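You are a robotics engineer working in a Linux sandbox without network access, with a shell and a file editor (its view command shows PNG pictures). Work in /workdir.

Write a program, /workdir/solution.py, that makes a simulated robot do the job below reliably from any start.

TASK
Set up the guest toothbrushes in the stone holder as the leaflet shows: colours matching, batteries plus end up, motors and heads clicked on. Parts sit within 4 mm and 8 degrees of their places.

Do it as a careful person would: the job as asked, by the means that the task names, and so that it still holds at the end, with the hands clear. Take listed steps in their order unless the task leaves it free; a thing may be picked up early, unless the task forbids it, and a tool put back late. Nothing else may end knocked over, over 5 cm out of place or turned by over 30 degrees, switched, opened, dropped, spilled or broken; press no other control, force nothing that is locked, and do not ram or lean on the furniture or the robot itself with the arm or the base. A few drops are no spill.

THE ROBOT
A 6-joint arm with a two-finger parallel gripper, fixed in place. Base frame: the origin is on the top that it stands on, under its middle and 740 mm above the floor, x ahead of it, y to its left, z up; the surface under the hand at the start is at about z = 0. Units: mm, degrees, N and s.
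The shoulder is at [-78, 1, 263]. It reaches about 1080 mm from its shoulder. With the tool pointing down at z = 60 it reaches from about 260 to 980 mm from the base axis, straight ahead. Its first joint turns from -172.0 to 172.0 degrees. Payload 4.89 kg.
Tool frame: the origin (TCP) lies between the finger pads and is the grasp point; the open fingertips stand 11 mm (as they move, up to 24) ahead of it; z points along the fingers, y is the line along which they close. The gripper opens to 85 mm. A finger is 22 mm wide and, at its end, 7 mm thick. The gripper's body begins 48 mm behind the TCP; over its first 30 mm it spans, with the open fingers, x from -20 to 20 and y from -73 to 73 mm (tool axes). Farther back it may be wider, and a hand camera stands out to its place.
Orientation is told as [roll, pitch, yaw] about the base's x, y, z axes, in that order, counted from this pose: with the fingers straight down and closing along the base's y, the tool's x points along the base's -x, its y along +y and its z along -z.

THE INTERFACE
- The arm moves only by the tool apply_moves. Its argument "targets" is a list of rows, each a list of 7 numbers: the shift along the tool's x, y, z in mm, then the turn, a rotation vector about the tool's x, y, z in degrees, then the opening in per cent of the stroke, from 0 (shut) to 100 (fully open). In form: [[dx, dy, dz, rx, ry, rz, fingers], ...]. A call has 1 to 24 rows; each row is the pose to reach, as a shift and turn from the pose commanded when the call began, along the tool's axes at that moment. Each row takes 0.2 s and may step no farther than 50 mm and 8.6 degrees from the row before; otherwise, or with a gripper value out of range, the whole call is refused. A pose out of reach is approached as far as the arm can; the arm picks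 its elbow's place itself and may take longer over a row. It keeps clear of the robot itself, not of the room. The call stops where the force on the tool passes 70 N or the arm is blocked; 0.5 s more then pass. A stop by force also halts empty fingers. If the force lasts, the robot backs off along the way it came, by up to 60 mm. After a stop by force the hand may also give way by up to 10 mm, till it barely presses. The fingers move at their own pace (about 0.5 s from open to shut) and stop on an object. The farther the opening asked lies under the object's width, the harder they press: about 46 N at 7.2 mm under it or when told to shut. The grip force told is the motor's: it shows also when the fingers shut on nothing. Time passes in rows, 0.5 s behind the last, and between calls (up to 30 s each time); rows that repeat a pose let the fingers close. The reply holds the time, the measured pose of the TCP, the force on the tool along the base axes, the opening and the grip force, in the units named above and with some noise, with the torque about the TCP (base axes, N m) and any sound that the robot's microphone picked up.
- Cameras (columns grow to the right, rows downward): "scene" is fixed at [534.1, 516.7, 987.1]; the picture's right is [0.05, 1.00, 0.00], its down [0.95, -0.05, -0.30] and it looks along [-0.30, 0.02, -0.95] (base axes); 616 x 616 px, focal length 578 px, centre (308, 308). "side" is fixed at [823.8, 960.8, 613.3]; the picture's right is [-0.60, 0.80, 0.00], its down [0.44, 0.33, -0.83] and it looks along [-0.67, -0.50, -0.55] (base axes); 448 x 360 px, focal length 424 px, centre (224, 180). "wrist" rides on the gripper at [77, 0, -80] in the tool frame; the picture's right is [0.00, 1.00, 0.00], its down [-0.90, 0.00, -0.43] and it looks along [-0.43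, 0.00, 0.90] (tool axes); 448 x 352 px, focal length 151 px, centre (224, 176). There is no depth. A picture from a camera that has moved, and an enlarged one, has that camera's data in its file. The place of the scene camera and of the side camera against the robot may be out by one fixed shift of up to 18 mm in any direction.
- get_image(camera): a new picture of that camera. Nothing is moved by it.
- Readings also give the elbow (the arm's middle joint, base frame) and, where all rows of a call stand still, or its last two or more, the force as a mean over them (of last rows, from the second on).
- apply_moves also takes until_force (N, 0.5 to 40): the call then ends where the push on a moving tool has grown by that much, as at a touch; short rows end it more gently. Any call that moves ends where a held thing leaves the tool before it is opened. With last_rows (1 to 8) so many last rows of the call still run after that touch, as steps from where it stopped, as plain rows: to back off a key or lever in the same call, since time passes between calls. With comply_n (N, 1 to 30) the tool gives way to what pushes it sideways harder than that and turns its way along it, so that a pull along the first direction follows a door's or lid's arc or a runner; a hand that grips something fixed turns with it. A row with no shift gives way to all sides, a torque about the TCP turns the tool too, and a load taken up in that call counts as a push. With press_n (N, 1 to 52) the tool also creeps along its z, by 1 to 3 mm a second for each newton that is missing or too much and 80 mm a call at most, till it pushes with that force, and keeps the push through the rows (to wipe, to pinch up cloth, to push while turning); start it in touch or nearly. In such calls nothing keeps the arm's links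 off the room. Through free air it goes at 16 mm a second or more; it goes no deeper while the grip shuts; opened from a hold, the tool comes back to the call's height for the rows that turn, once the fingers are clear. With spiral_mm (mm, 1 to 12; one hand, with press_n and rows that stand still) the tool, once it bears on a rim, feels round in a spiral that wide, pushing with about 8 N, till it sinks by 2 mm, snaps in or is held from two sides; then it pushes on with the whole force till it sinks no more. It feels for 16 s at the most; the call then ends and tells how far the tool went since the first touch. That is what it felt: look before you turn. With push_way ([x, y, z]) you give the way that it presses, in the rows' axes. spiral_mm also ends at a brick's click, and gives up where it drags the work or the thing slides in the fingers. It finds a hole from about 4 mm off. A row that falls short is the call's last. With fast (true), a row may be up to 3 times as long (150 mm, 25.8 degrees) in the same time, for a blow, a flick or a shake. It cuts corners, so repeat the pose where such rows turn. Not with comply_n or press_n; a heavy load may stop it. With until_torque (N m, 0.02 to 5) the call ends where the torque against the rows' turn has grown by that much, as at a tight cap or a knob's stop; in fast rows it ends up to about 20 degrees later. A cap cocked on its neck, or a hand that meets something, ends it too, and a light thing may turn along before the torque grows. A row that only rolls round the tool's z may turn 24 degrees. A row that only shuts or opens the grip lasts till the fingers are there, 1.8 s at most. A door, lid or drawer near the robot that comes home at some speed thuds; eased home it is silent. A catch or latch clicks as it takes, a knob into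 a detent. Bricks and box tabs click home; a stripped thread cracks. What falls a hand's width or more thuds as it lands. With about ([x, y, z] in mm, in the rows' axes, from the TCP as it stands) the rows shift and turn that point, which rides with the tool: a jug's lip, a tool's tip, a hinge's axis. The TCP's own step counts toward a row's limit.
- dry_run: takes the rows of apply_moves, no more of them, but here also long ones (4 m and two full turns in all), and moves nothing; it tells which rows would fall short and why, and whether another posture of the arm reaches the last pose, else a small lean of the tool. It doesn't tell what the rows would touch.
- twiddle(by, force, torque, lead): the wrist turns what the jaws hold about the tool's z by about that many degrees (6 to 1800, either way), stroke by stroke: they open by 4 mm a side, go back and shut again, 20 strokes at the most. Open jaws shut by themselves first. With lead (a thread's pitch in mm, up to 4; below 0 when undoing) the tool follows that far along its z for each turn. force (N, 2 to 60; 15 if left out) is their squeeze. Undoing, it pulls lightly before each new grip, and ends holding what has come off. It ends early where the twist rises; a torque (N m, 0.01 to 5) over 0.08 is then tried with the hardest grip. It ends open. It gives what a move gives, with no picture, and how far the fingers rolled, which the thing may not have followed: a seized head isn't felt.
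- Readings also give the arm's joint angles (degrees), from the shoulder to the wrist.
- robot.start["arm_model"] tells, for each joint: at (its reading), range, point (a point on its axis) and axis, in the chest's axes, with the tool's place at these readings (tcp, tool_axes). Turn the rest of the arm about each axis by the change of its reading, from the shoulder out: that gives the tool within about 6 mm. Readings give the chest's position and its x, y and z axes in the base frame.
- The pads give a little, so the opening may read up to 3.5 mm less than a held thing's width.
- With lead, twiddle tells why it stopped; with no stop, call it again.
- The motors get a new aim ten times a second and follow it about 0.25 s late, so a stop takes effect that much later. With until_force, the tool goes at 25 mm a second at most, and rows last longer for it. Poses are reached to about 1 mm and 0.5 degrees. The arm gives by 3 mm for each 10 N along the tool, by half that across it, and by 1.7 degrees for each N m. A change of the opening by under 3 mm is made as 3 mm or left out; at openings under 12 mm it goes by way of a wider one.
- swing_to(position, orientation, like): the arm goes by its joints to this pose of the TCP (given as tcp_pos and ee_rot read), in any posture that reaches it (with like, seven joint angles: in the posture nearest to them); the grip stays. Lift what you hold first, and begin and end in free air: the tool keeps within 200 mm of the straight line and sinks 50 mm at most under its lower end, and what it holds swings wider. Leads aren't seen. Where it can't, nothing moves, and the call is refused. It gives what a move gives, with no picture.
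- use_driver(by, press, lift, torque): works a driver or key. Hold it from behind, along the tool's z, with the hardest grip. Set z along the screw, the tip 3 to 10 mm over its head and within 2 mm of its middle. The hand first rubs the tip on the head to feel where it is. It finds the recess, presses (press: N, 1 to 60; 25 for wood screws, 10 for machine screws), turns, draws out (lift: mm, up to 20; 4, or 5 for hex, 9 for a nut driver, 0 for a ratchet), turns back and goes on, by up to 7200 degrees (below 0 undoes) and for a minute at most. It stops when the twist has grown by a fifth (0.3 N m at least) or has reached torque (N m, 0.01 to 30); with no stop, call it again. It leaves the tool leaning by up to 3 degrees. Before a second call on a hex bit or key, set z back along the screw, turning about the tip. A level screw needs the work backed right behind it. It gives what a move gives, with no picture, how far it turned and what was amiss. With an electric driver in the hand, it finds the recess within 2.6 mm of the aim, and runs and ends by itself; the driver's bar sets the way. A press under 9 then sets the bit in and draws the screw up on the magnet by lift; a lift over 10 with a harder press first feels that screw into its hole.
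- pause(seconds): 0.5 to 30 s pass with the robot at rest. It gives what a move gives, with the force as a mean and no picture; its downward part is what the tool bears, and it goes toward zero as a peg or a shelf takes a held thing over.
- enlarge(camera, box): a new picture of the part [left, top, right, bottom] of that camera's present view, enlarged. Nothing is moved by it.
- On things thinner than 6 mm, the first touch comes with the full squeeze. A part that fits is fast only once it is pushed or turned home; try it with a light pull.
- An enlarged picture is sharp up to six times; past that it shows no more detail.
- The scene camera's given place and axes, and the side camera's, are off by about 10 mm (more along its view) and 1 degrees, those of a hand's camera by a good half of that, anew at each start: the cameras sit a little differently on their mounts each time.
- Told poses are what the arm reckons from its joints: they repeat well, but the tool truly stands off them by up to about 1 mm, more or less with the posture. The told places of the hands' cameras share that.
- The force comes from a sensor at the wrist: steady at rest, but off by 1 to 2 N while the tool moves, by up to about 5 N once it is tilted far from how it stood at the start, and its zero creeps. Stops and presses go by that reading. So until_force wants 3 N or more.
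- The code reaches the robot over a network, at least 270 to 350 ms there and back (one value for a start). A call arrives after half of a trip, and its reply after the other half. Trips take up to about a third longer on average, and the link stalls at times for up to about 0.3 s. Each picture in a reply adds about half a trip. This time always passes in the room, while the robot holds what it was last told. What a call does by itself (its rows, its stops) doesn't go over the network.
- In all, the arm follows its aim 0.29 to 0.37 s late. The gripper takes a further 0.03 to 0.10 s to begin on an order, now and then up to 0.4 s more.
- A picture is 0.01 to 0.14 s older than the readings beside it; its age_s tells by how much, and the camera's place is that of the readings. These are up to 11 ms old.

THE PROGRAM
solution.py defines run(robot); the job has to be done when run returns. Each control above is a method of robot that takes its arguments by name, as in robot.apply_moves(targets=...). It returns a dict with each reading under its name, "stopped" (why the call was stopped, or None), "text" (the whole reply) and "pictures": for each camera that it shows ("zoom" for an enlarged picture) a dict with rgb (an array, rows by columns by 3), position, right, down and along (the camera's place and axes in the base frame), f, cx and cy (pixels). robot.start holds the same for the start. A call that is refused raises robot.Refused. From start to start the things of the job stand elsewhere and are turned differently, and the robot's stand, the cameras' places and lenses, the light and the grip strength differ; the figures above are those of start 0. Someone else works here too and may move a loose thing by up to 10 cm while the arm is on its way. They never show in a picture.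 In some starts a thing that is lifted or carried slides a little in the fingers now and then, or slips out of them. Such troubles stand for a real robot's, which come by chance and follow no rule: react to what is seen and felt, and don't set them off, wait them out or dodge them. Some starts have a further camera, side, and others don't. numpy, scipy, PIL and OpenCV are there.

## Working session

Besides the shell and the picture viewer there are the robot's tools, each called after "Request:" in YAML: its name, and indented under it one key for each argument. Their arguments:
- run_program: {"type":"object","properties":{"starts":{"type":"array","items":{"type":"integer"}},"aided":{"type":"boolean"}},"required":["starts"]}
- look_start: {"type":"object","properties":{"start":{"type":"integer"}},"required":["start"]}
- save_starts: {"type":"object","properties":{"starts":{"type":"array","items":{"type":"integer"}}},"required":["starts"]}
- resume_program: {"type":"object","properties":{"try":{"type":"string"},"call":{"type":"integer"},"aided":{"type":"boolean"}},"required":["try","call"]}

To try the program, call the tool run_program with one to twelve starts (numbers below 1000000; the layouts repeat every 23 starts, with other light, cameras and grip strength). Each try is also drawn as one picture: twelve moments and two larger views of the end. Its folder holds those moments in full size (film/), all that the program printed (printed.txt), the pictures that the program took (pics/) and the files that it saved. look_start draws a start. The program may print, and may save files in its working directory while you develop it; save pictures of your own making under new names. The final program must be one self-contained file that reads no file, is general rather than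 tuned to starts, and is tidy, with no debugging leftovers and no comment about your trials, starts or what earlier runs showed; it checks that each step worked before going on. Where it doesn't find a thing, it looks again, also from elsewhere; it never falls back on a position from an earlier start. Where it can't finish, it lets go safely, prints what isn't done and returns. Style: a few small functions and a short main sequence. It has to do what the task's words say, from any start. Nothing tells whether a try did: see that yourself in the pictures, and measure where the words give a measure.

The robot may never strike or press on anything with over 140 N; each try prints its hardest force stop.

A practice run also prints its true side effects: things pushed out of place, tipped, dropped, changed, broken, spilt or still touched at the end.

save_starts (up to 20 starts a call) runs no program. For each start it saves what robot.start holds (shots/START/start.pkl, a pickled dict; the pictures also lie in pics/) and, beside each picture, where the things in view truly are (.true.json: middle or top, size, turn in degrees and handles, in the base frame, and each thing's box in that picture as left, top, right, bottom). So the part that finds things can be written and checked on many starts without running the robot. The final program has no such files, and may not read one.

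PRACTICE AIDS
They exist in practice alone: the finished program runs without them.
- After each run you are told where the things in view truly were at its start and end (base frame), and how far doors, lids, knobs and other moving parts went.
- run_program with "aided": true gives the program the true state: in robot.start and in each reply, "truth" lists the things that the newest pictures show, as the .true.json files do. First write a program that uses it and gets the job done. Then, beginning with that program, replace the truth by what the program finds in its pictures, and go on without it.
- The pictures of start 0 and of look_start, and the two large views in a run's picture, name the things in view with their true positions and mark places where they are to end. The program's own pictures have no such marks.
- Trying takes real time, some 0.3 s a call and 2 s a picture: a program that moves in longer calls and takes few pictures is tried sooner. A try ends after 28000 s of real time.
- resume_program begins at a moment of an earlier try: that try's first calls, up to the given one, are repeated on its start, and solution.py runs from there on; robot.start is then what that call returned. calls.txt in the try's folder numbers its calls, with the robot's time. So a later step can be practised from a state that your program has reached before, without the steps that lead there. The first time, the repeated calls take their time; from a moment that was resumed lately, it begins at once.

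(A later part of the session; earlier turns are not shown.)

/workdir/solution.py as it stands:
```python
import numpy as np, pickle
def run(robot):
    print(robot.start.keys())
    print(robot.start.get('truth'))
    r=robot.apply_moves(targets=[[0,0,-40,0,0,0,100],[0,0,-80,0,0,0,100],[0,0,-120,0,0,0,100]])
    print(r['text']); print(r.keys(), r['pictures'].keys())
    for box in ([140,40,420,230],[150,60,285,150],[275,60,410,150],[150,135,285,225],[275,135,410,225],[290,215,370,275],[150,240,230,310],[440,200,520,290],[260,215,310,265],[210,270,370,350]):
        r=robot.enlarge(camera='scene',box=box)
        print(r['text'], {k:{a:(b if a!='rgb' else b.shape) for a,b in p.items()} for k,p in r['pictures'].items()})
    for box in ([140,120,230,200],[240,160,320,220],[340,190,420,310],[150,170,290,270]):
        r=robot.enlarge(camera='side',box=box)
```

```bash
cd /workdir; ls -R runs/004_start0 | head -70; head -c 4000 runs/004_start0/printed.txt; cat runs/004_start0/calls.txt
```

```text
runs/004_start0:
calls.txt
film
film.png
pics
printed.txt
solution.py

runs/004_start0/film:
00_0s.png
01_0s.png
02_0s.png
03_5s.png
04_5s.png
05_5s.png
06_5s.png
07_5s.png
08_5s.png
09_9s.png
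10_9s.png
11_9s.png

runs/004_start0/pics:
000_scene.json
000_scene.png
000_side.json
000_side.png
000_wrist.json
000_wrist.png
002_zoom.json
002_zoom.png
003_zoom.json
003_zoom.png
004_zoom.json
004_zoom.png
005_zoom.json
005_zoom.png
006_zoom.json
006_zoom.png
007_zoom.json
007_zoom.png
008_zoom.json
008_zoom.png
010_zoom.json
010_zoom.png
011_zoom.json
011_zoom.png
012_zoom.json
012_zoom.png
013_zoom.json
013_zoom.png
014_zoom.json
014_zoom.png
015_zoom.json
015_zoom.png
016_zoom.json
016_zoom.png
dict_keys(['stopped', 'text', 'time_s', 'tcp_pos', 'ee_rot', 'contact_force', 'wrist_torque', 'gripper_width', 'grip_force', 'joint angles', 'elbow', 'chest position', 'chest axes', 'truth', 'pictures', 'arm_model'])
[{'name': 'stone holder', 'centre': [216.0, 516.0, 19.0], 'size': [240.0, 80.0, 38.0], 'yaw': 83.0, 'tilt': 0, 'foot_top_z': [0.0, 38.0]}, {'name': 'brush handle', 'centre': [162.0, 319.0, 34.0], 'size': [28.0, 28.0, 68.0], 'yaw': -5.0, 'tilt': 0, 'foot_top_z': [0.0, 68.0]}, {'name': 'battery', 'centre': [75.0, 515.0, 25.0], 'size': [14.0, 14.0, 50.0], 'yaw': 2.0, 'tilt': 0, 'foot_top_z': [0.0, 51.0]}, {'name': 'brush handle', 'centre': [84.0, 162.0, 34.0], 'size': [28.0, 28.0, 68.0], 'yaw': -30.0, 'tilt': 0, 'foot_top_z': [0.0, 68.0]}, {'name': 'battery', 'centre': [249.0, 854.0, 25.0], 'size': [14.0, 14.0, 50.0], 'yaw': 68.0, 'tilt': 0, 'foot_top_z': [0.0, 51.0]}, {'name': 'travel toothpaste', 'centre': [76.0, 830.0, 49.0], 'size': [33.0, 25.0, 97.0], 'yaw': 73.0, 'tilt': 0, 'foot_top_z': [0.0, 97.0]}, {'name': 'rinsing cup', 'centre': [365.0, 505.0, 38.0], 'size': [54.0, 53.0, 75.0], 'yaw': -90.0, 'tilt': 0, 'foot_top_z': [0.0, 75.0]}, {'name': 'brush motor', 'centre': [94.0, 591.0, 14.0], 'size': [28.0, 28.0, 90.0], 'yaw': 92.0, 'tilt': 91, 'foot_top_z': [-1.0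, 28.0]}, {'name': 'brush head', 'centre': [154.0, 818.0, 58.0], 'size': [14.0, 19.0, 75.0], 'yaw': 82.0, 'tilt': 0, 'foot_top_z': [20.0, 95.0]}, {'name': 'brush motor', 'centre': [115.0, 339.0, 14.0], 'size': [28.0, 28.0, 90.0], 'yaw': -91.0, 'tilt': 91, 'foot_top_z': [-1.0, 28.0]}, {'name': 'brush head', 'centre': [161.0, 864.0, 58.0], 'size': [14.0, 19.0, 75.0], 'yaw': 82.0, 'tilt': 0, 'foot_top_z': [20.0, 95.0]}, {'name': 'leaflet', 'centre': [-73.0, 513.0, 133.0], 'size': [420.0, 193.0, 265.0], 'yaw': 84.0, 'tilt': 0, 'foot_top_z': [0.0, 265.0]}, {'name': 'peg block', 'centre': [149.0, 796.0, 16.0], 'size': [180.0, 50.0, 32.0], 'yaw': 82.0, 'tilt': 0, 'foot_top_z': [0.0, 32.0]}]
time_s: 1.5
tcp_pos: [-68.0, 598.8, 425.2]
ee_rot: [0.1, 0.0, 0.0]
contact_force: [-0.2, 0.1, -0.4]
wrist_torque: [-0.03, -0.04, -0.04]
gripper_width: 85.1
grip_force: 0.0
joint angles: [89.4, 14.3, 0.0, 76.8, 91.2, 90.0, 89.4]
elbow: [54.0, 104.9, 674.9]
joints allow a turn about the tool's z of: [80.0, -260.0]
chest position: [0.0, -0.2, 263.0]
chest axes: [[1.0, 0.0, 0.0], [0.0, 1.0, 0.0], [0.0, 0.0, 1.0]]
dict_keys(['stopped', 'text', 'time_s', 'tcp_pos', 'ee_rot', 'contact_force', 'wrist_torque', 'gripper_width', 'grip_force', 'joint angles', 'elbow', "joints allow a turn about the tool's z of", 'chest position', 'chest axes', 'truth', 'pictures']) dict_keys([])
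2.20 times; it has an f, cx and cy of its own {'zoom': {'position': array([534.1, 516.7, 987.1]), 'right': array([0.0512, 0.9987, 0.    ]), 'down': array([ 0.9514, -0.0488, -0.3041]), 'along': array([-0.3037,  0.0156, -0.9527]), 'f': 1270.5, 'cx': 369.6, 'cy': 677.6, 'age_s': 0.037, 'rgb': (616, 616, 3)}}
4.56 times; it has an f, cx and cy of its own {'zoom': {'position': array([534.1, 516.7, 987.1]), 'right': array([0.0512, 0.9987, 0.    ]), 'down': array([ 0.9514, -0.0488, -0.3041]), 'along': array([-0.3037,  0.0156, -0.9527]), 'f': 2635.0, 'cx': 720.9, 'cy': 1234.3, 'age_s': 0.032, 'rgb': (616, 616, 3)}}
4.56 times; it has an f, cx and cy of its own {'zoom': {'position': array([534.1, 516.7, 987.1]), 'right': array([0.0512, 0.9987, 0.    ]), 'down': array([ 0.9514, -0.0488, -0.3041]), 'along': array([-0.3037,  0.0156, -0.9527]), 'f': 2635.0, 'cx': 150.6, 'cy': 1234.3, 'age_s': 0.046, 'rgb': (616, 616, 3)}}
4.56 times; it has an f, cx and cy of its own {'zoom': {'position': array([534.1, 516.7, 987.1]), 'right': array([0.0512, 0.9987, 0.    ]), 'down': array([ 0.9514, -0.0488, -0.3041]), 'along': array([-0.3037,  0.0156, -0.9527]), 'f': 2635.0, 'cx': 720.9, 'cy': 892.1, 'age_s': 0.031, 'rgb': (616, 616, 3)}}
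4.56 times; it has an f, cx and cy of its own {'zoom': {'position': array([534.1, 516.7, 987.1]), 'right1 1.5 s apply_moves
2 1.9 s enlarge
3 2.4 s enlarge
4 2.9 s enlarge
5 3.5 s enlarge
6 4.0 s enlarge
7 4.5 s enlarge
8 5.1 s enlarge
9 5.6 s enlarge
10 6.1 s enlarge
11 6.7 s enlarge
12 7.2 s enlarge
13 7.8 s enlarge
14 8.3 s enlarge
15 8.8 s enlarge
```

View /workdir/runs/004_start0/film.png

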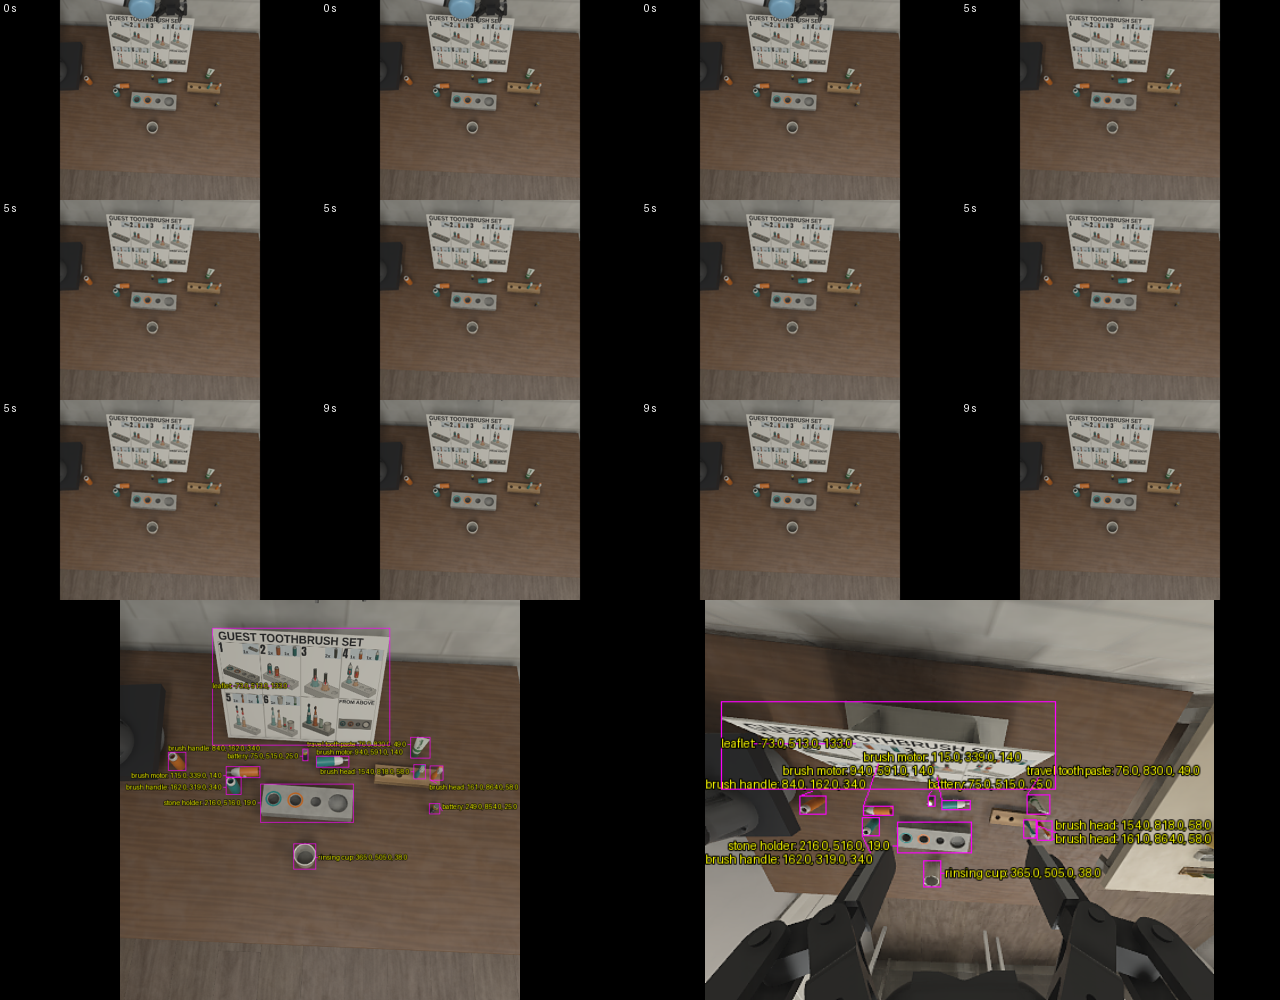

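```bash
cd /workdir; cat > tmp/grid.py <<'E'
import sys,cv2,numpy as np
def grid(files,out,cols=2,size=None,label=True):
    ims=[cv2.imread(f) if isinstance(f,str) else f for f in files]
    if size: ims=[cv2.resize(i,(size,int(i.shape[0]*size/i.shape[1])),interpolation=cv2.INTER_AREA if size<i.shape[1] else cv2.INTER_CUBIC) for i in ims]
    h=max(i.shape[0] for i in ims);w=max(i.shape[1] for i in ims)
    rows=(len(ims)+cols-1)//cols
    o=np.zeros((rows*h,cols*w,3),np.uint8)
    for k,i in enumerate(ims):
        i=i.copy()
        if label and isinstance(files[k],str): cv2.putText(i,files[k].split('/')[-1][:-4],(4,14),0,.5,(0,255,255),1)
        o[k//cols*h:k//cols*h+i.shape[0],k%cols*w:k%cols*w+i.shape[1]]=i
    cv2.imwrite(out,o)
if __name__=='__main__':
    grid(sys.argv[4:],sys.argv[1],int(sys.argv[2]),int(sys.argv[3]) or None)
E
P=runs/004_start0/pics; python3 tmp/grid.py tmp/a.png 2 0 $P/00[3-6]_zoom.png;  python3 tmp/grid.py tmp/b.png 3 0 $P/00[78]_zoom.png $P/01*_zoom.png
```

```text
(no output)
```

View /workdir/tmp/a.png

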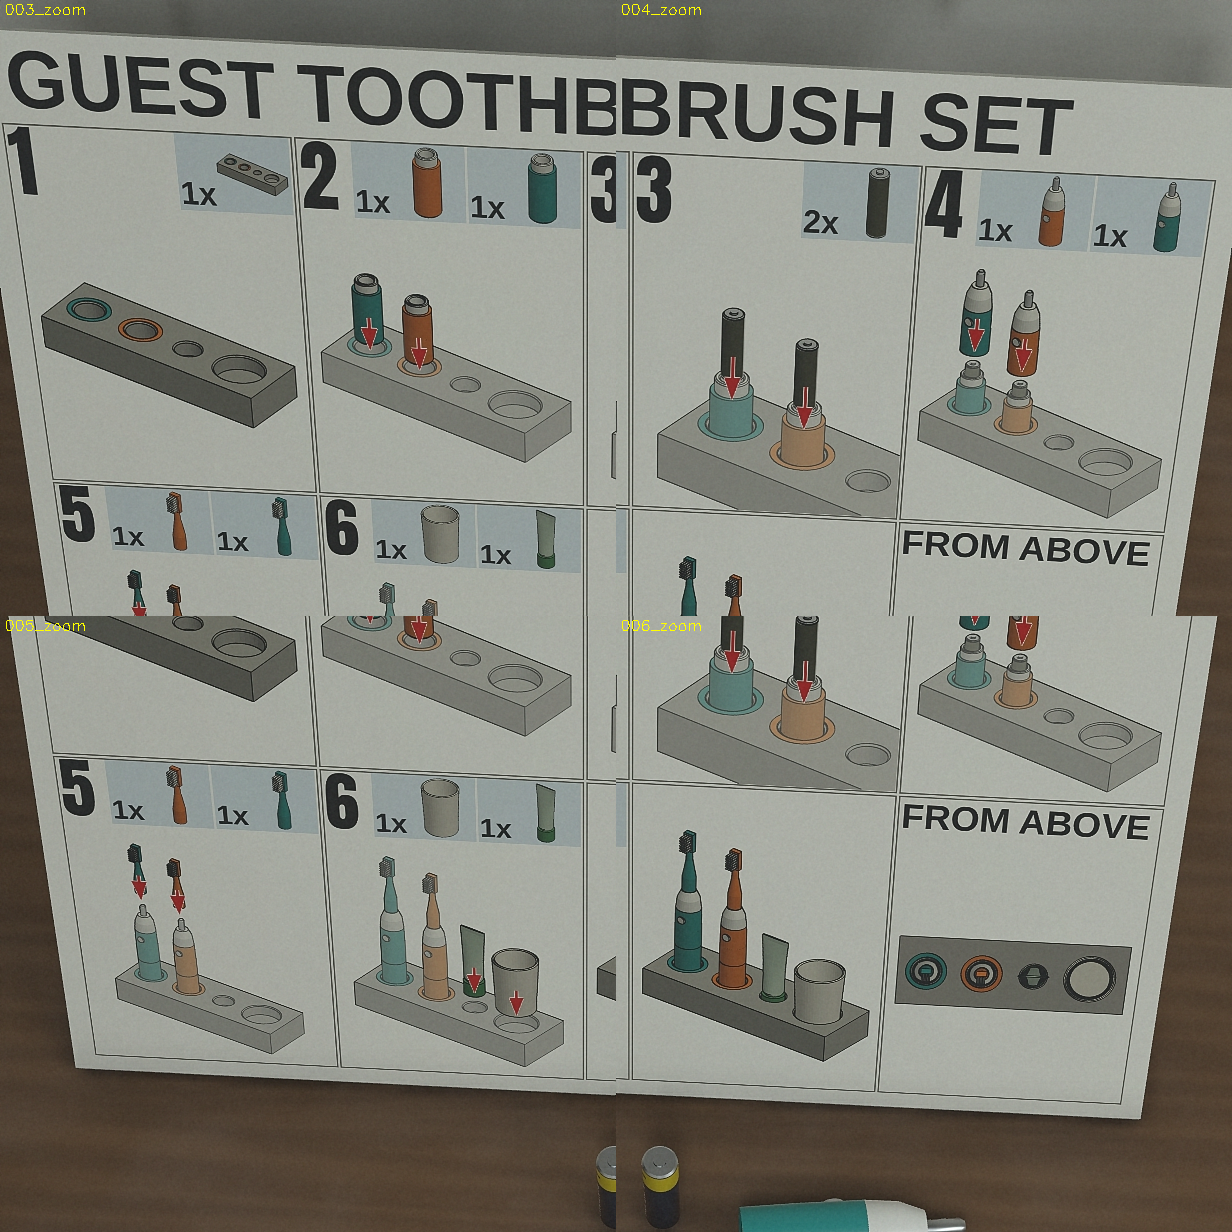

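View /workdir/tmp/b.png

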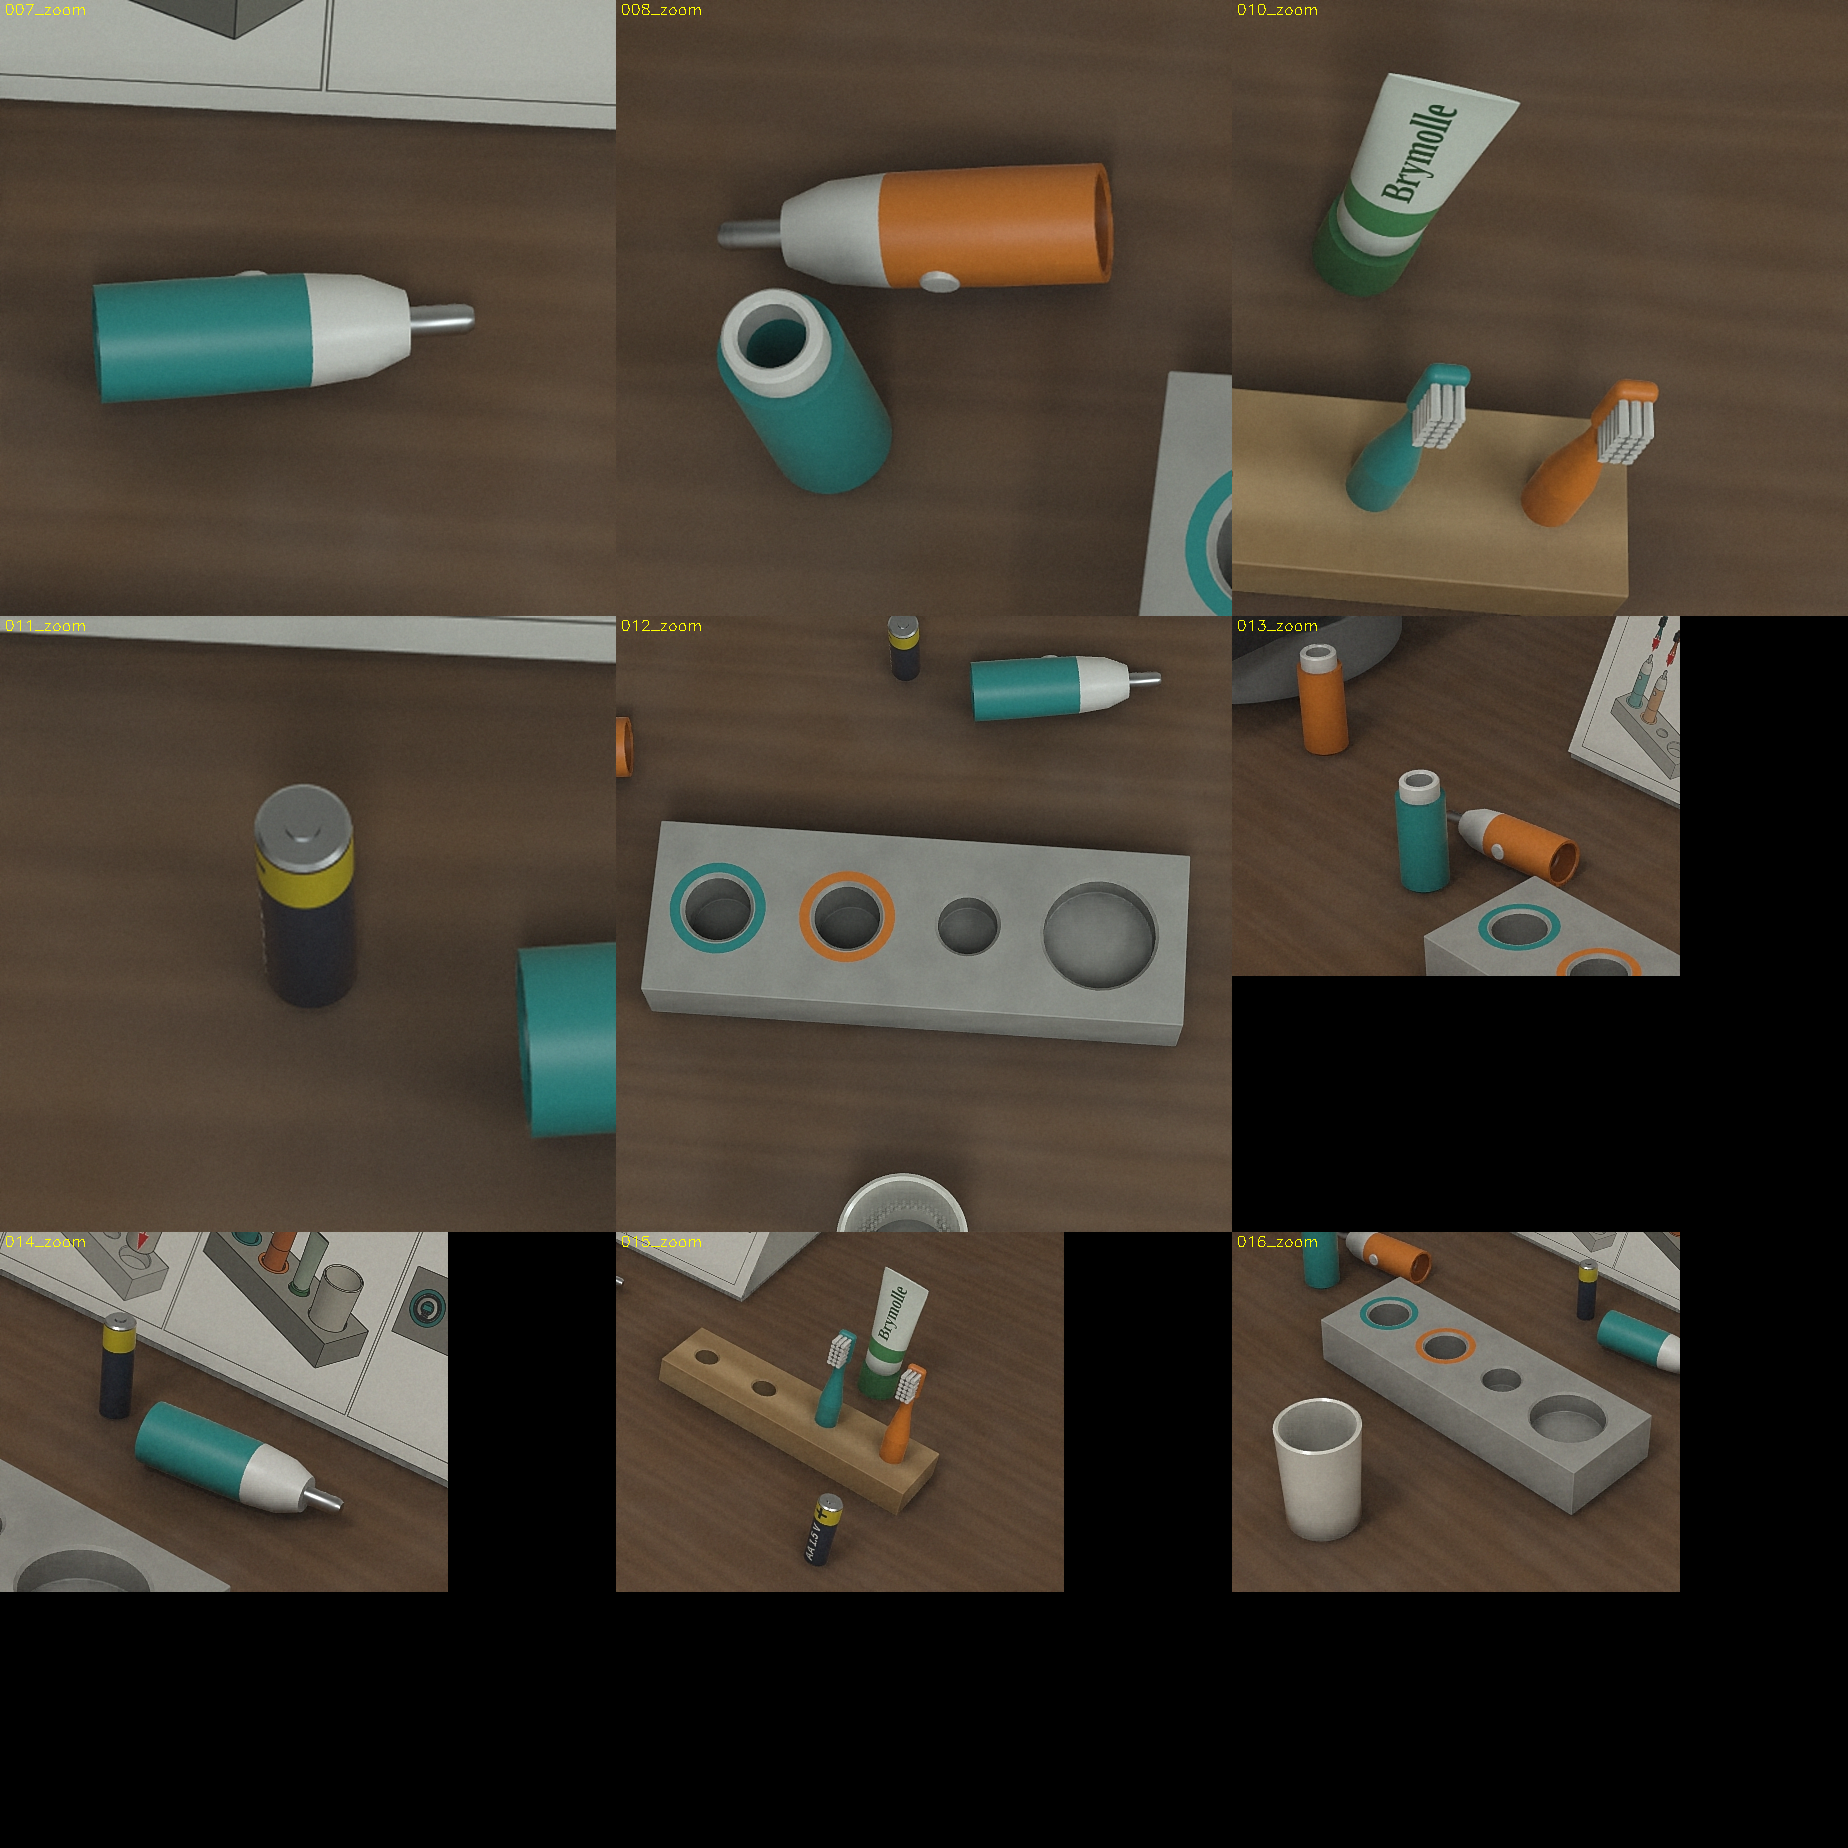

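```bash
cd /workdir; cat > tmp/tr.py <<'E'
import json,glob,os,numpy as np
ids=sorted(int(os.path.basename(d)) for d in glob.glob('shots/*'))
def truth(i):
    T={}
    for c in ('scene','side','wrist'):
        for t in json.load(open(f'shots/{i}/pics/000_{c}.true.json'))['things']:
            T[(t['name'],tuple(t['centre']))]=t
    return sorted(T.values(),key=lambda t:t['name'])
if __name__=='__main__':
  from collections import Counter
  C=Counter()
  for i in ids:
    T=truth(i)
    for t in T: C[(t['name'],tuple(t['size']),t['tilt'],tuple(t['foot_top_z']),tuple(k for k in t if k not in('name','centre','size','yaw','tilt','foot_top_z','box')))]+=1
    print(i,len(T),' '.join(f"{t['name'].split()[-1][:4]}({t['centre'][0]:.0f},{t['centre'][1]:.0f},{t['yaw']:.0f})" for t in T))
  for k in sorted(C): print(k,C[k])
E
python3 tmp/tr.py
```

```text
0 13 batt(75,515,2) batt(249,854,68) hand(162,319,-5) hand(84,162,-30) head(154,818,82) head(161,864,82) moto(94,591,92) moto(115,339,-91) leaf(-73,513,84) bloc(149,796,82) cup(365,505,-90) hold(216,516,83) toot(76,830,73)
1 12 batt(368,744,-101) batt(101,618,-40) hand(144,616,15) hand(303,536,-96) head(252,785,118) head(231,825,118) moto(457,252,-126) moto(206,372,-132) leaf(-57,580,92) cup(229,475,-22) hold(391,374,-179) toot(133,757,-68)
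2 11 batt(199,628,-132) batt(254,575,100) hand(99,610,137) hand(335,157,-47) head(151,801,82) head(157,846,82) moto(175,356,-128) moto(229,247,26) cup(170,466,-62) hold(359,417,35) toot(332,716,69)
3 12 batt(177,619,69) batt(227,678,148) hand(266,218,5) hand(236,335,131) head(270,816,85) head(274,862,85) moto(151,371,-39) moto(436,364,-121) leaf(-106,404,92) cup(-9,824,-65) hold(253,516,10) toot(56,706,-141)
4 13 batt(135,858,4) batt(108,597,177) hand(337,457,71) hand(106,357,71) head(250,727,86) head(253,773,86) moto(85,499,-65) moto(116,237,7) leaf(-109,446,82) bloc(246,704,86) cup(358,589,72) hold(224,479,-92) toot(365,755,-112)
5 11 batt(203,680,-138) batt(53,642,42) hand(260,169,-136) hand(213,364,-23) head(143,827,87) head(146,872,87) moto(271,253,-31) moto(-14,313,-31) cup(42,770,72) hold(234,533,9) toot(269,873,-162)
7 11 batt(347,752,-1) batt(109,478,7) hand(113,322,6) hand(48,436,-46) head(147,836,81) head(154,882,81) moto(388,317,136) moto(230,378,156) cup(33,753,-75) hold(275,644,178) toot(84,643,98)
8 11 batt(377,857,148) batt(135,904,-94) hand(33,568,28) hand(81,318,-67) head(189,799,102) head(180,844,102) moto(166,284,148) moto(192,456,-124) cup(360,658,-5) hold(318,418,102) toot(122,519,96)
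9 12 batt(90,782,-8) batt(351,663,-74) hand(325,374,98) hand(330,503,88) head(183,789,87) head(185,835,87) moto(218,286,2) moto(363,288,-157) leaf(-100,486,84) cup(79,713,160) hold(136,454,-104) toot(166,901,-122)
10 11 batt(407,589,-156) batt(326,889,-154) hand(373,470,-125) hand(160,359,-156) head(237,833,76) head(248,877,76) moto(311,313,-9) moto(260,421,30) cup(25,710,45) hold(180,554,-10) toot(164,437,22)
11 12 batt(4,600,-121) batt(314,855,95) hand(261,471,-67) hand(396,391,34) head(110,719,59) head(134,759,59) moto(21,524,30) moto(59,472,55) bloc(97,701,59) cup(291,643,39) hold(180,370,180) toot(367,779,-141)
12 11 batt(438,-292,-166) batt(676,-330,-90) hand(236,-140,-167) hand(458,32,122) head(775,-265,-34) head(813,-290,-34) moto(497,-255,144) moto(598,-214,147) cup(923,-270,0) hold(470,-136,40) toot(877,-410,-63)
13 12 batt(740,-231,51) batt(424,-246,24) hand(664,-233,10) hand(331,-281,-126) head(764,-130,-13) head(809,-140,-13) moto(374,-78,145) moto(413,-355,-118) bloc(742,-123,-13) cup(777,-380,-73) hold(496,-182,-6) toot(514,-75,-151)
14 12 batt(-2,618,-70) batt(308,537,36) hand(178,242,-130) hand(108,277,-79) head(113,698,72) head(128,741,72) moto(217,74,-87) moto(64,375,-129) leaf(-142,476,92) cup(301,853,-88) hold(144,506,-5) toot(16,707,110)
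15 11 batt(145,869,-101) batt(320,768,99) hand(205,501,-73) hand(312,376,-176) head(139,760,104) head(128,805,104) moto(199,351,-51) moto(326,214,89) cup(3,676,154) hold(331,637,151) toot(93,548,68)
16 11 batt(149,500,-81) batt(303,938,77) hand(370,287,-118) hand(110,325,69) head(128,823,94) head(125,869,94) moto(240,384,73) moto(385,487,-27) cup(394,836,52) hold(326,644,-136) toot(160,667,105)
17 11 batt(259,540,87) batt(193,684,140) hand(-98,334,-129) hand(192,422,-61) head(338,735,23) head(380,753,23) moto(-73,541,-83) moto(-102,451,71) cup(173,754,-110) hold(121,541,-142) toot(461,624,63)
18 13 batt(362,804,-150) batt(480,724,57) hand(274,267,-115) hand(478,151,138) head(209,680,98) head(203,725,98) moto(368,192,-27) moto(166,382,-68) leaf(-32,435,85) bloc(210,657,98) cup(52,819,21) hold(402,458,-121) toot(323,697,-102)
19 11 batt(310,819,70) batt(197,621,-48) hand(65,573,-4) hand(299,527,-3) head(76,735,93) head(74,781,93) moto(77,383,-99) moto(11,383,-80) cup(86,887,-124) hold(179,460,82) toot(5,526,-67)
21 12 batt(389,711,-59) batt(385,399,166) hand(402,308,-154) hand(220,177,-90) head(261,719,89) head(262,765,89) moto(371,231,175) moto(189,286,155) leaf(-64,373,85) cup(176,666,-5) hold(264,452,-99) toot(435,711,-131)
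22 13 batt(208,636,131) batt(329,605,86) hand(81,531,-55) hand(336,385,83) head(95,702,97) head(90,747,97) moto(166,185,67) moto(344,242,-18) leaf(-106,521,90) bloc(96,679,97) cup(106,845,174) hold(196,387,-112) toot(26,748,-90)
23 11 batt(75,515,2) batt(249,854,68) hand(162,319,-5) hand(84,162,-30) head(154,818,82) head(161,864,82) moto(94,591,92) moto(115,339,-91) cup(365,505,-90) hold(216,516,83) toot(76,830,73)
24 11 batt(368,744,-101) batt(101,618,-40) hand(144,616,15) hand(303,536,-96) head(252,785,118) head(231,825,118) moto(457,252,-126) moto(206,372,-132) cup(229,475,-22) hold(391,374,-179) toot(133,757,-68)
25 12 batt(199,628,-132) batt(254,575,100) hand(99,610,137) hand(335,157,-47) head(151,801,82) head(157,846,82) moto(175,356,-128) moto(229,247,26) leaf(-59,586,93) cup(170,466,-62) hold(359,417,35) toot(332,716,69)
26 13 batt(177,619,69) batt(227,678,148) hand(266,218,5) hand(236,335,131) head(270,816,85) head(274,862,85) moto(151,371,-39) moto(436,364,-121) leaf(-106,404,92) bloc(266,793,85) cup(-9,824,-65) hold(253,516,10) toot(56,706,-141)
27 11 batt(133,859,4) batt(106,597,177) hand(335,457,72) hand(104,357,71) head(248,728,86) head(251,774,86) moto(83,500,-65) moto(114,237,7) cup(356,590,72) hold(222,480,-92) toot(362,755,-112)
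28 11 batt(203,680,-138) batt(53,642,42) hand(260,169,-136) hand(213,364,-23) head(143,827,87) head(146,872,87) moto(271,253,-31) moto(-14,313,-31) cup(42,770,72) hold(234,533,9) toot(269,873,-162)
30 12 batt(347,752,-1) batt(109,478,7) hand(113,322,6) hand(48,436,-46) head(147,836,81) head(154,882,81) moto(388,317,136) moto(230,378,156) leaf(-113,576,97) cup(33,753,-75) hold(275,644,178) toot(84,643,98)
31 11 batt(377,857,148) batt(135,904,-94) hand(33,568,28) hand(81,318,-67) head(189,799,102) head(180,844,102) moto(166,284,148) moto(192,456,-124) cup(360,658,-5) hold(318,418,102) toot(122,519,96)
32 13 batt(90,782,-8) batt(351,663,-74) hand(325,374,98) hand(330,503,88) head(183,789,87) head(185,835,87) moto(218,286,2) moto(363,288,-157) leaf(-100,486,84) bloc(179,766,87) cup(79,713,160) hold(136,454,-104) toot(166,901,-122)
33 12 batt(409,588,-156) batt(328,888,-154) hand(375,470,-125) hand(161,358,-156) head(239,832,76) head(250,877,76) moto(312,313,-9) moto(262,421,30) leaf(-89,427,94) cup(27,710,45) hold(182,554,-10) toot(165,437,22)
34 11 batt(4,600,-121) batt(314,855,95) hand(261,471,-67) hand(396,391,34) head(110,719,59) head(134,759,59) moto(21,524,30) moto(59,472,55) cup(291,643,39) hold(180,370,180) toot(367,779,-141)
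35 11 batt(439,-294,-166) batt(677,-332,-90) hand(237,-141,-167) hand(459,31,122) head(775,-266,-34) head(814,-292,-34) moto(498,-256,144) moto(599,-216,147) cup(924,-272,0) hold(471,-137,40) toot(878,-411,-63)
36 13 batt(740,-231,51) batt(424,-246,24) hand(664,-233,10) hand(331,-281,-126) head(764,-130,-13) head(809,-140,-13) moto(374,-78,145) moto(413,-355,-118) leaf(581,139,-4) bloc(742,-123,-13) cup(777,-380,-73) hold(496,-182,-6) toot(514,-75,-151)
37 11 batt(-2,618,-70) batt(308,537,36) hand(178,242,-130) hand(108,277,-79) head(113,698,72) head(128,741,72) moto(217,74,-87) moto(64,375,-129) cup(301,853,-88) hold(144,506,-5) toot(16,707,110)
38 11 batt(145,869,-101) batt(320,768,99) hand(205,501,-73) hand(312,376,-176) head(139,760,104) head(128,805,104) moto(199,351,-51) moto(326,214,89) cup(3,676,154) hold(331,637,151) toot(93,548,68)
39 11 batt(149,500,-81) batt(303,938,77) hand(370,287,-118) hand(110,325,69) head(128,823,94) head(125,869,94) moto(240,384,73) moto(385,487,-27) cup(394,836,52) hold(326,644,-136) toot(160,667,105)
('battery', (14.0, 14.0, 50.0), 0, (0.0, 51.0), ()) 74
('brush handle', (28.0, 28.0, 68.0), 0, (0.0, 68.0), ()) 74
('brush head', (14.0, 19.0, 75.0), 0, (20.0, 95.0), ()) 74
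('brush motor', (28.0, 28.0, 90.0), 91, (-1.0, 28.0), ()) 48
('brush motor', (28.0, 28.0, 90.0), 91, (-1.0, 29.0), ()) 26
('leaflet', (420.0, 193.0, 265.0), 0, (0.0, 265.0), ()) 15
('peg block', (180.0, 50.0, 32.0), 0, (0.0, 32.0), ()) 9
('rinsing cup', (54.0, 53.0, 75.0), 0, (0.0, 75.0), ()) 37
('stone holder', (240.0, 80.0, 38.0), 0, (0.0, 38.0), ()) 37
('travel toothpaste', (33.0, 25.0, 97.0), 0, (0.0, 97.0), ()) 37
```

View /workdir/tmp/m2.png

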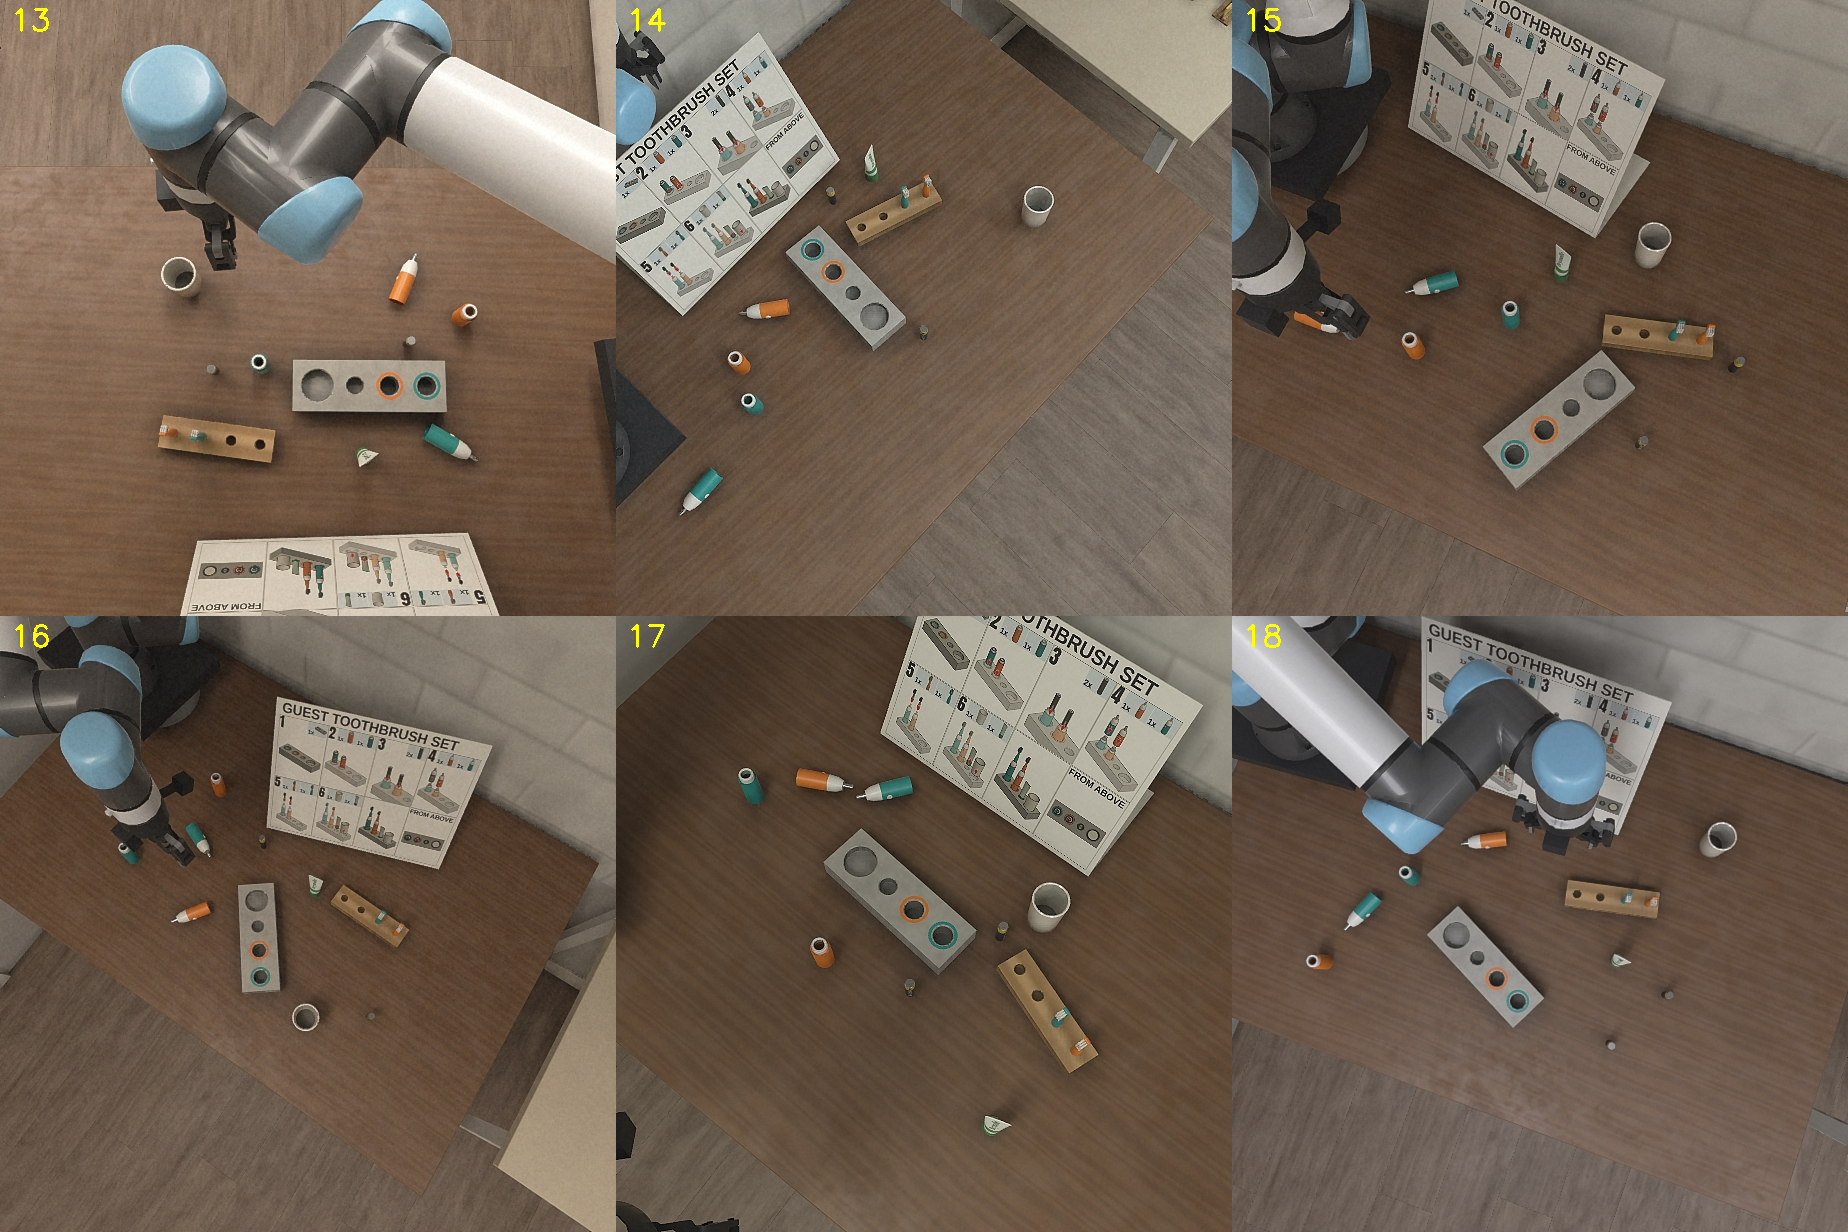

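```bash
cd /workdir; mkdir -p dev; cat > dev/lib0.py <<'E'
import numpy as np, cv2, pickle
from scipy.spatial.transform import Rotation as Rot
DOWN=np.diag([-1.,1,-1]); UP=np.array([0,0,1.])
def rot(v): return Rot.from_rotvec(np.radians(v)).as_matrix()
def rvec(R): return np.degrees(Rot.from_matrix(R).as_rotvec())
def down(yaw): return rot([0,0,yaw])@DOWN
class Arm:
    def __init__(s,robot):
        s.robot=robot; s.take(robot.start); s.grip=100; s.log=[]
    def take(s,r):
        s.r=r
        if 'tcp_pos' in r:
            s.p=np.array(r['tcp_pos']); s.R=Rot.from_euler('xyz',r['ee_rot'],degrees=True).as_matrix()@DOWN
        return r
    def rows(s,p,R,step=45,turn=8):
        d=s.R.T@(np.array(p,float)-s.p); w=rvec(s.R.T@R)
        n=int(max(np.linalg.norm(d)/step,np.linalg.norm(w)/turn))+1
        return [[*(d*k/n),*(w*k/n),s.grip] for k in range(1,n+1)]
    def go(s,p,R=None,step=45,fine=False,**kw):
        R=s.R if R is None else R
        for _ in range(6):
            rows=s.rows(p,R,step)
            r=s.take(s.robot.apply_moves(targets=[[float(x) for x in q] for q in rows[:24]],**kw))
            if r['stopped']: print('STOP',r['stopped']); return r
            if len(rows)<=24: break
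        if fine:
            r=s.take(s.robot.apply_moves(targets=[[float(x) for x in q] for q in s.rows(p,R)]))
        return r
    def jaws(s,w):
        s.grip=float(np.clip(w/85*100,0,100))
        return s.take(s.robot.apply_moves(targets=[[0,0,0,0,0,0,s.grip]]*2))
    def pic(s,cam,box=None,tag=''):
        r=s.robot.get_image(camera=cam) if box is None else s.robot.enlarge(camera=cam,box=[int(round(b)) for b in box])
        p=list(r['pictures'].values())[0]
        s.log.append(dict(p,tag=tag,cam=cam,p=s.p.copy(),R=s.R.copy(),truth=r.get('truth')))
        s.truth=r.get('truth')
        return p
    def wrist_zoom(s,pt,size,tag=''):
        c=s.p+s.R@[77,0,-80]; A=s.R@np.array([[0,1,0],[-.9032,0,-.4292],[-.4292,0,.9032]]).T
        q=A.T@(np.array(pt)-c); u=224+150.6*q[0]/q[2]; v=176+150.6*q[1]/q[2]; h=150.6*size/2/q[2]
        return s.pic('wrist',[max(u-h,0),max(v-h*.785,0),min(u+h,448),min(v+h*.785,352)],tag)
    def fix_zoom(s,cam,pt,size,tag=''):
        c=s.robot.start['pictures'][cam]; u,v=proj(c,pt); h=c['f']*size/2/np.linalg.norm(np.array(pt)-c['position']); H,W=c['rgb'].shape[:2]
        return s.pic(cam,[max(u-h,0),max(v-h*H/W,0),min(u+h,W),min(v+h*H/W,H)],tag)
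    def save(s): pickle.dump(s.log,open('log.pkl','wb'))
    def say(s,t=''):
        r=s.r; print(t,r['tcp_pos'],r['ee_rot'],'F',r['contact_force'],'T',r['wrist_torque'],'w',r['gripper_width'],r['grip_force'],r['stopped'],[l for l in r['text'].split('\n') if l.split(':')[0] not in ('time_s','tcp_pos','ee_rot','contact_force','wrist_torque','gripper_width','grip_force','joint angles','elbow','chest position','chest axes') and not l.startswith('joints allow')])
def proj(c,P):
    q=(np.array(P,float)-c['position'])@np.array([c['right'],c['down'],c['along']]).T
    return q[...,:2]/q[...,2:]*c['f']+[c['cx'],c['cy']]
E
cat > dev/e1.py <<'E'
def run(robot):
    a=Arm(robot)
    a.go([-68,600,380]); a.go([420,650,300]); a.say()
    for p in ([84,162,60],[217,74,30],[166,185,30],[236,-140,60],[923,-270,70],[303,938,50]):
        for yaw in (0,90):
            d=a.R.T@(np.array(p)+[0,0,240]-a.p); w=rvec(a.R.T@down(yaw)); d2=a.R.T@(np.array(p)-a.p)
            r=robot.dry_run(targets=[[*d,*w,50],[*d2,*w,50]]); print(p,yaw,r['text'],[k for k in r])
    P=np.array([480,700,250.])
    for yaw,w in ((37,85),(37,36),(37,16),(127,16)):
        a.go(P,down(yaw)); a.jaws(w); a.say(); print(a.r['joint angles'])
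        a.fix_zoom('side',P+[0,0,50],260)
    a.jaws(85)
    a.go([300,516,200],down(0))
    H=np.array([212,486,38.])
    for yaw,z,off in ((0,130,0),(90,130,0),(-90,130,0),(-170,130,0),(0,200,60),(60,110,-30)):
        R=down(yaw); a.go(H*[1,1,0]+[0,0,z]+R@[off,0,0],R); a.say()
        a.pic('wrist'); a.wrist_zoom([209,458,38],140,'rings'); a.wrist_zoom([223,570,38],140,'pockets')
    a.save()
E
cat dev/lib0.py dev/e1.py > solution.py
```

```text
(no output)
```

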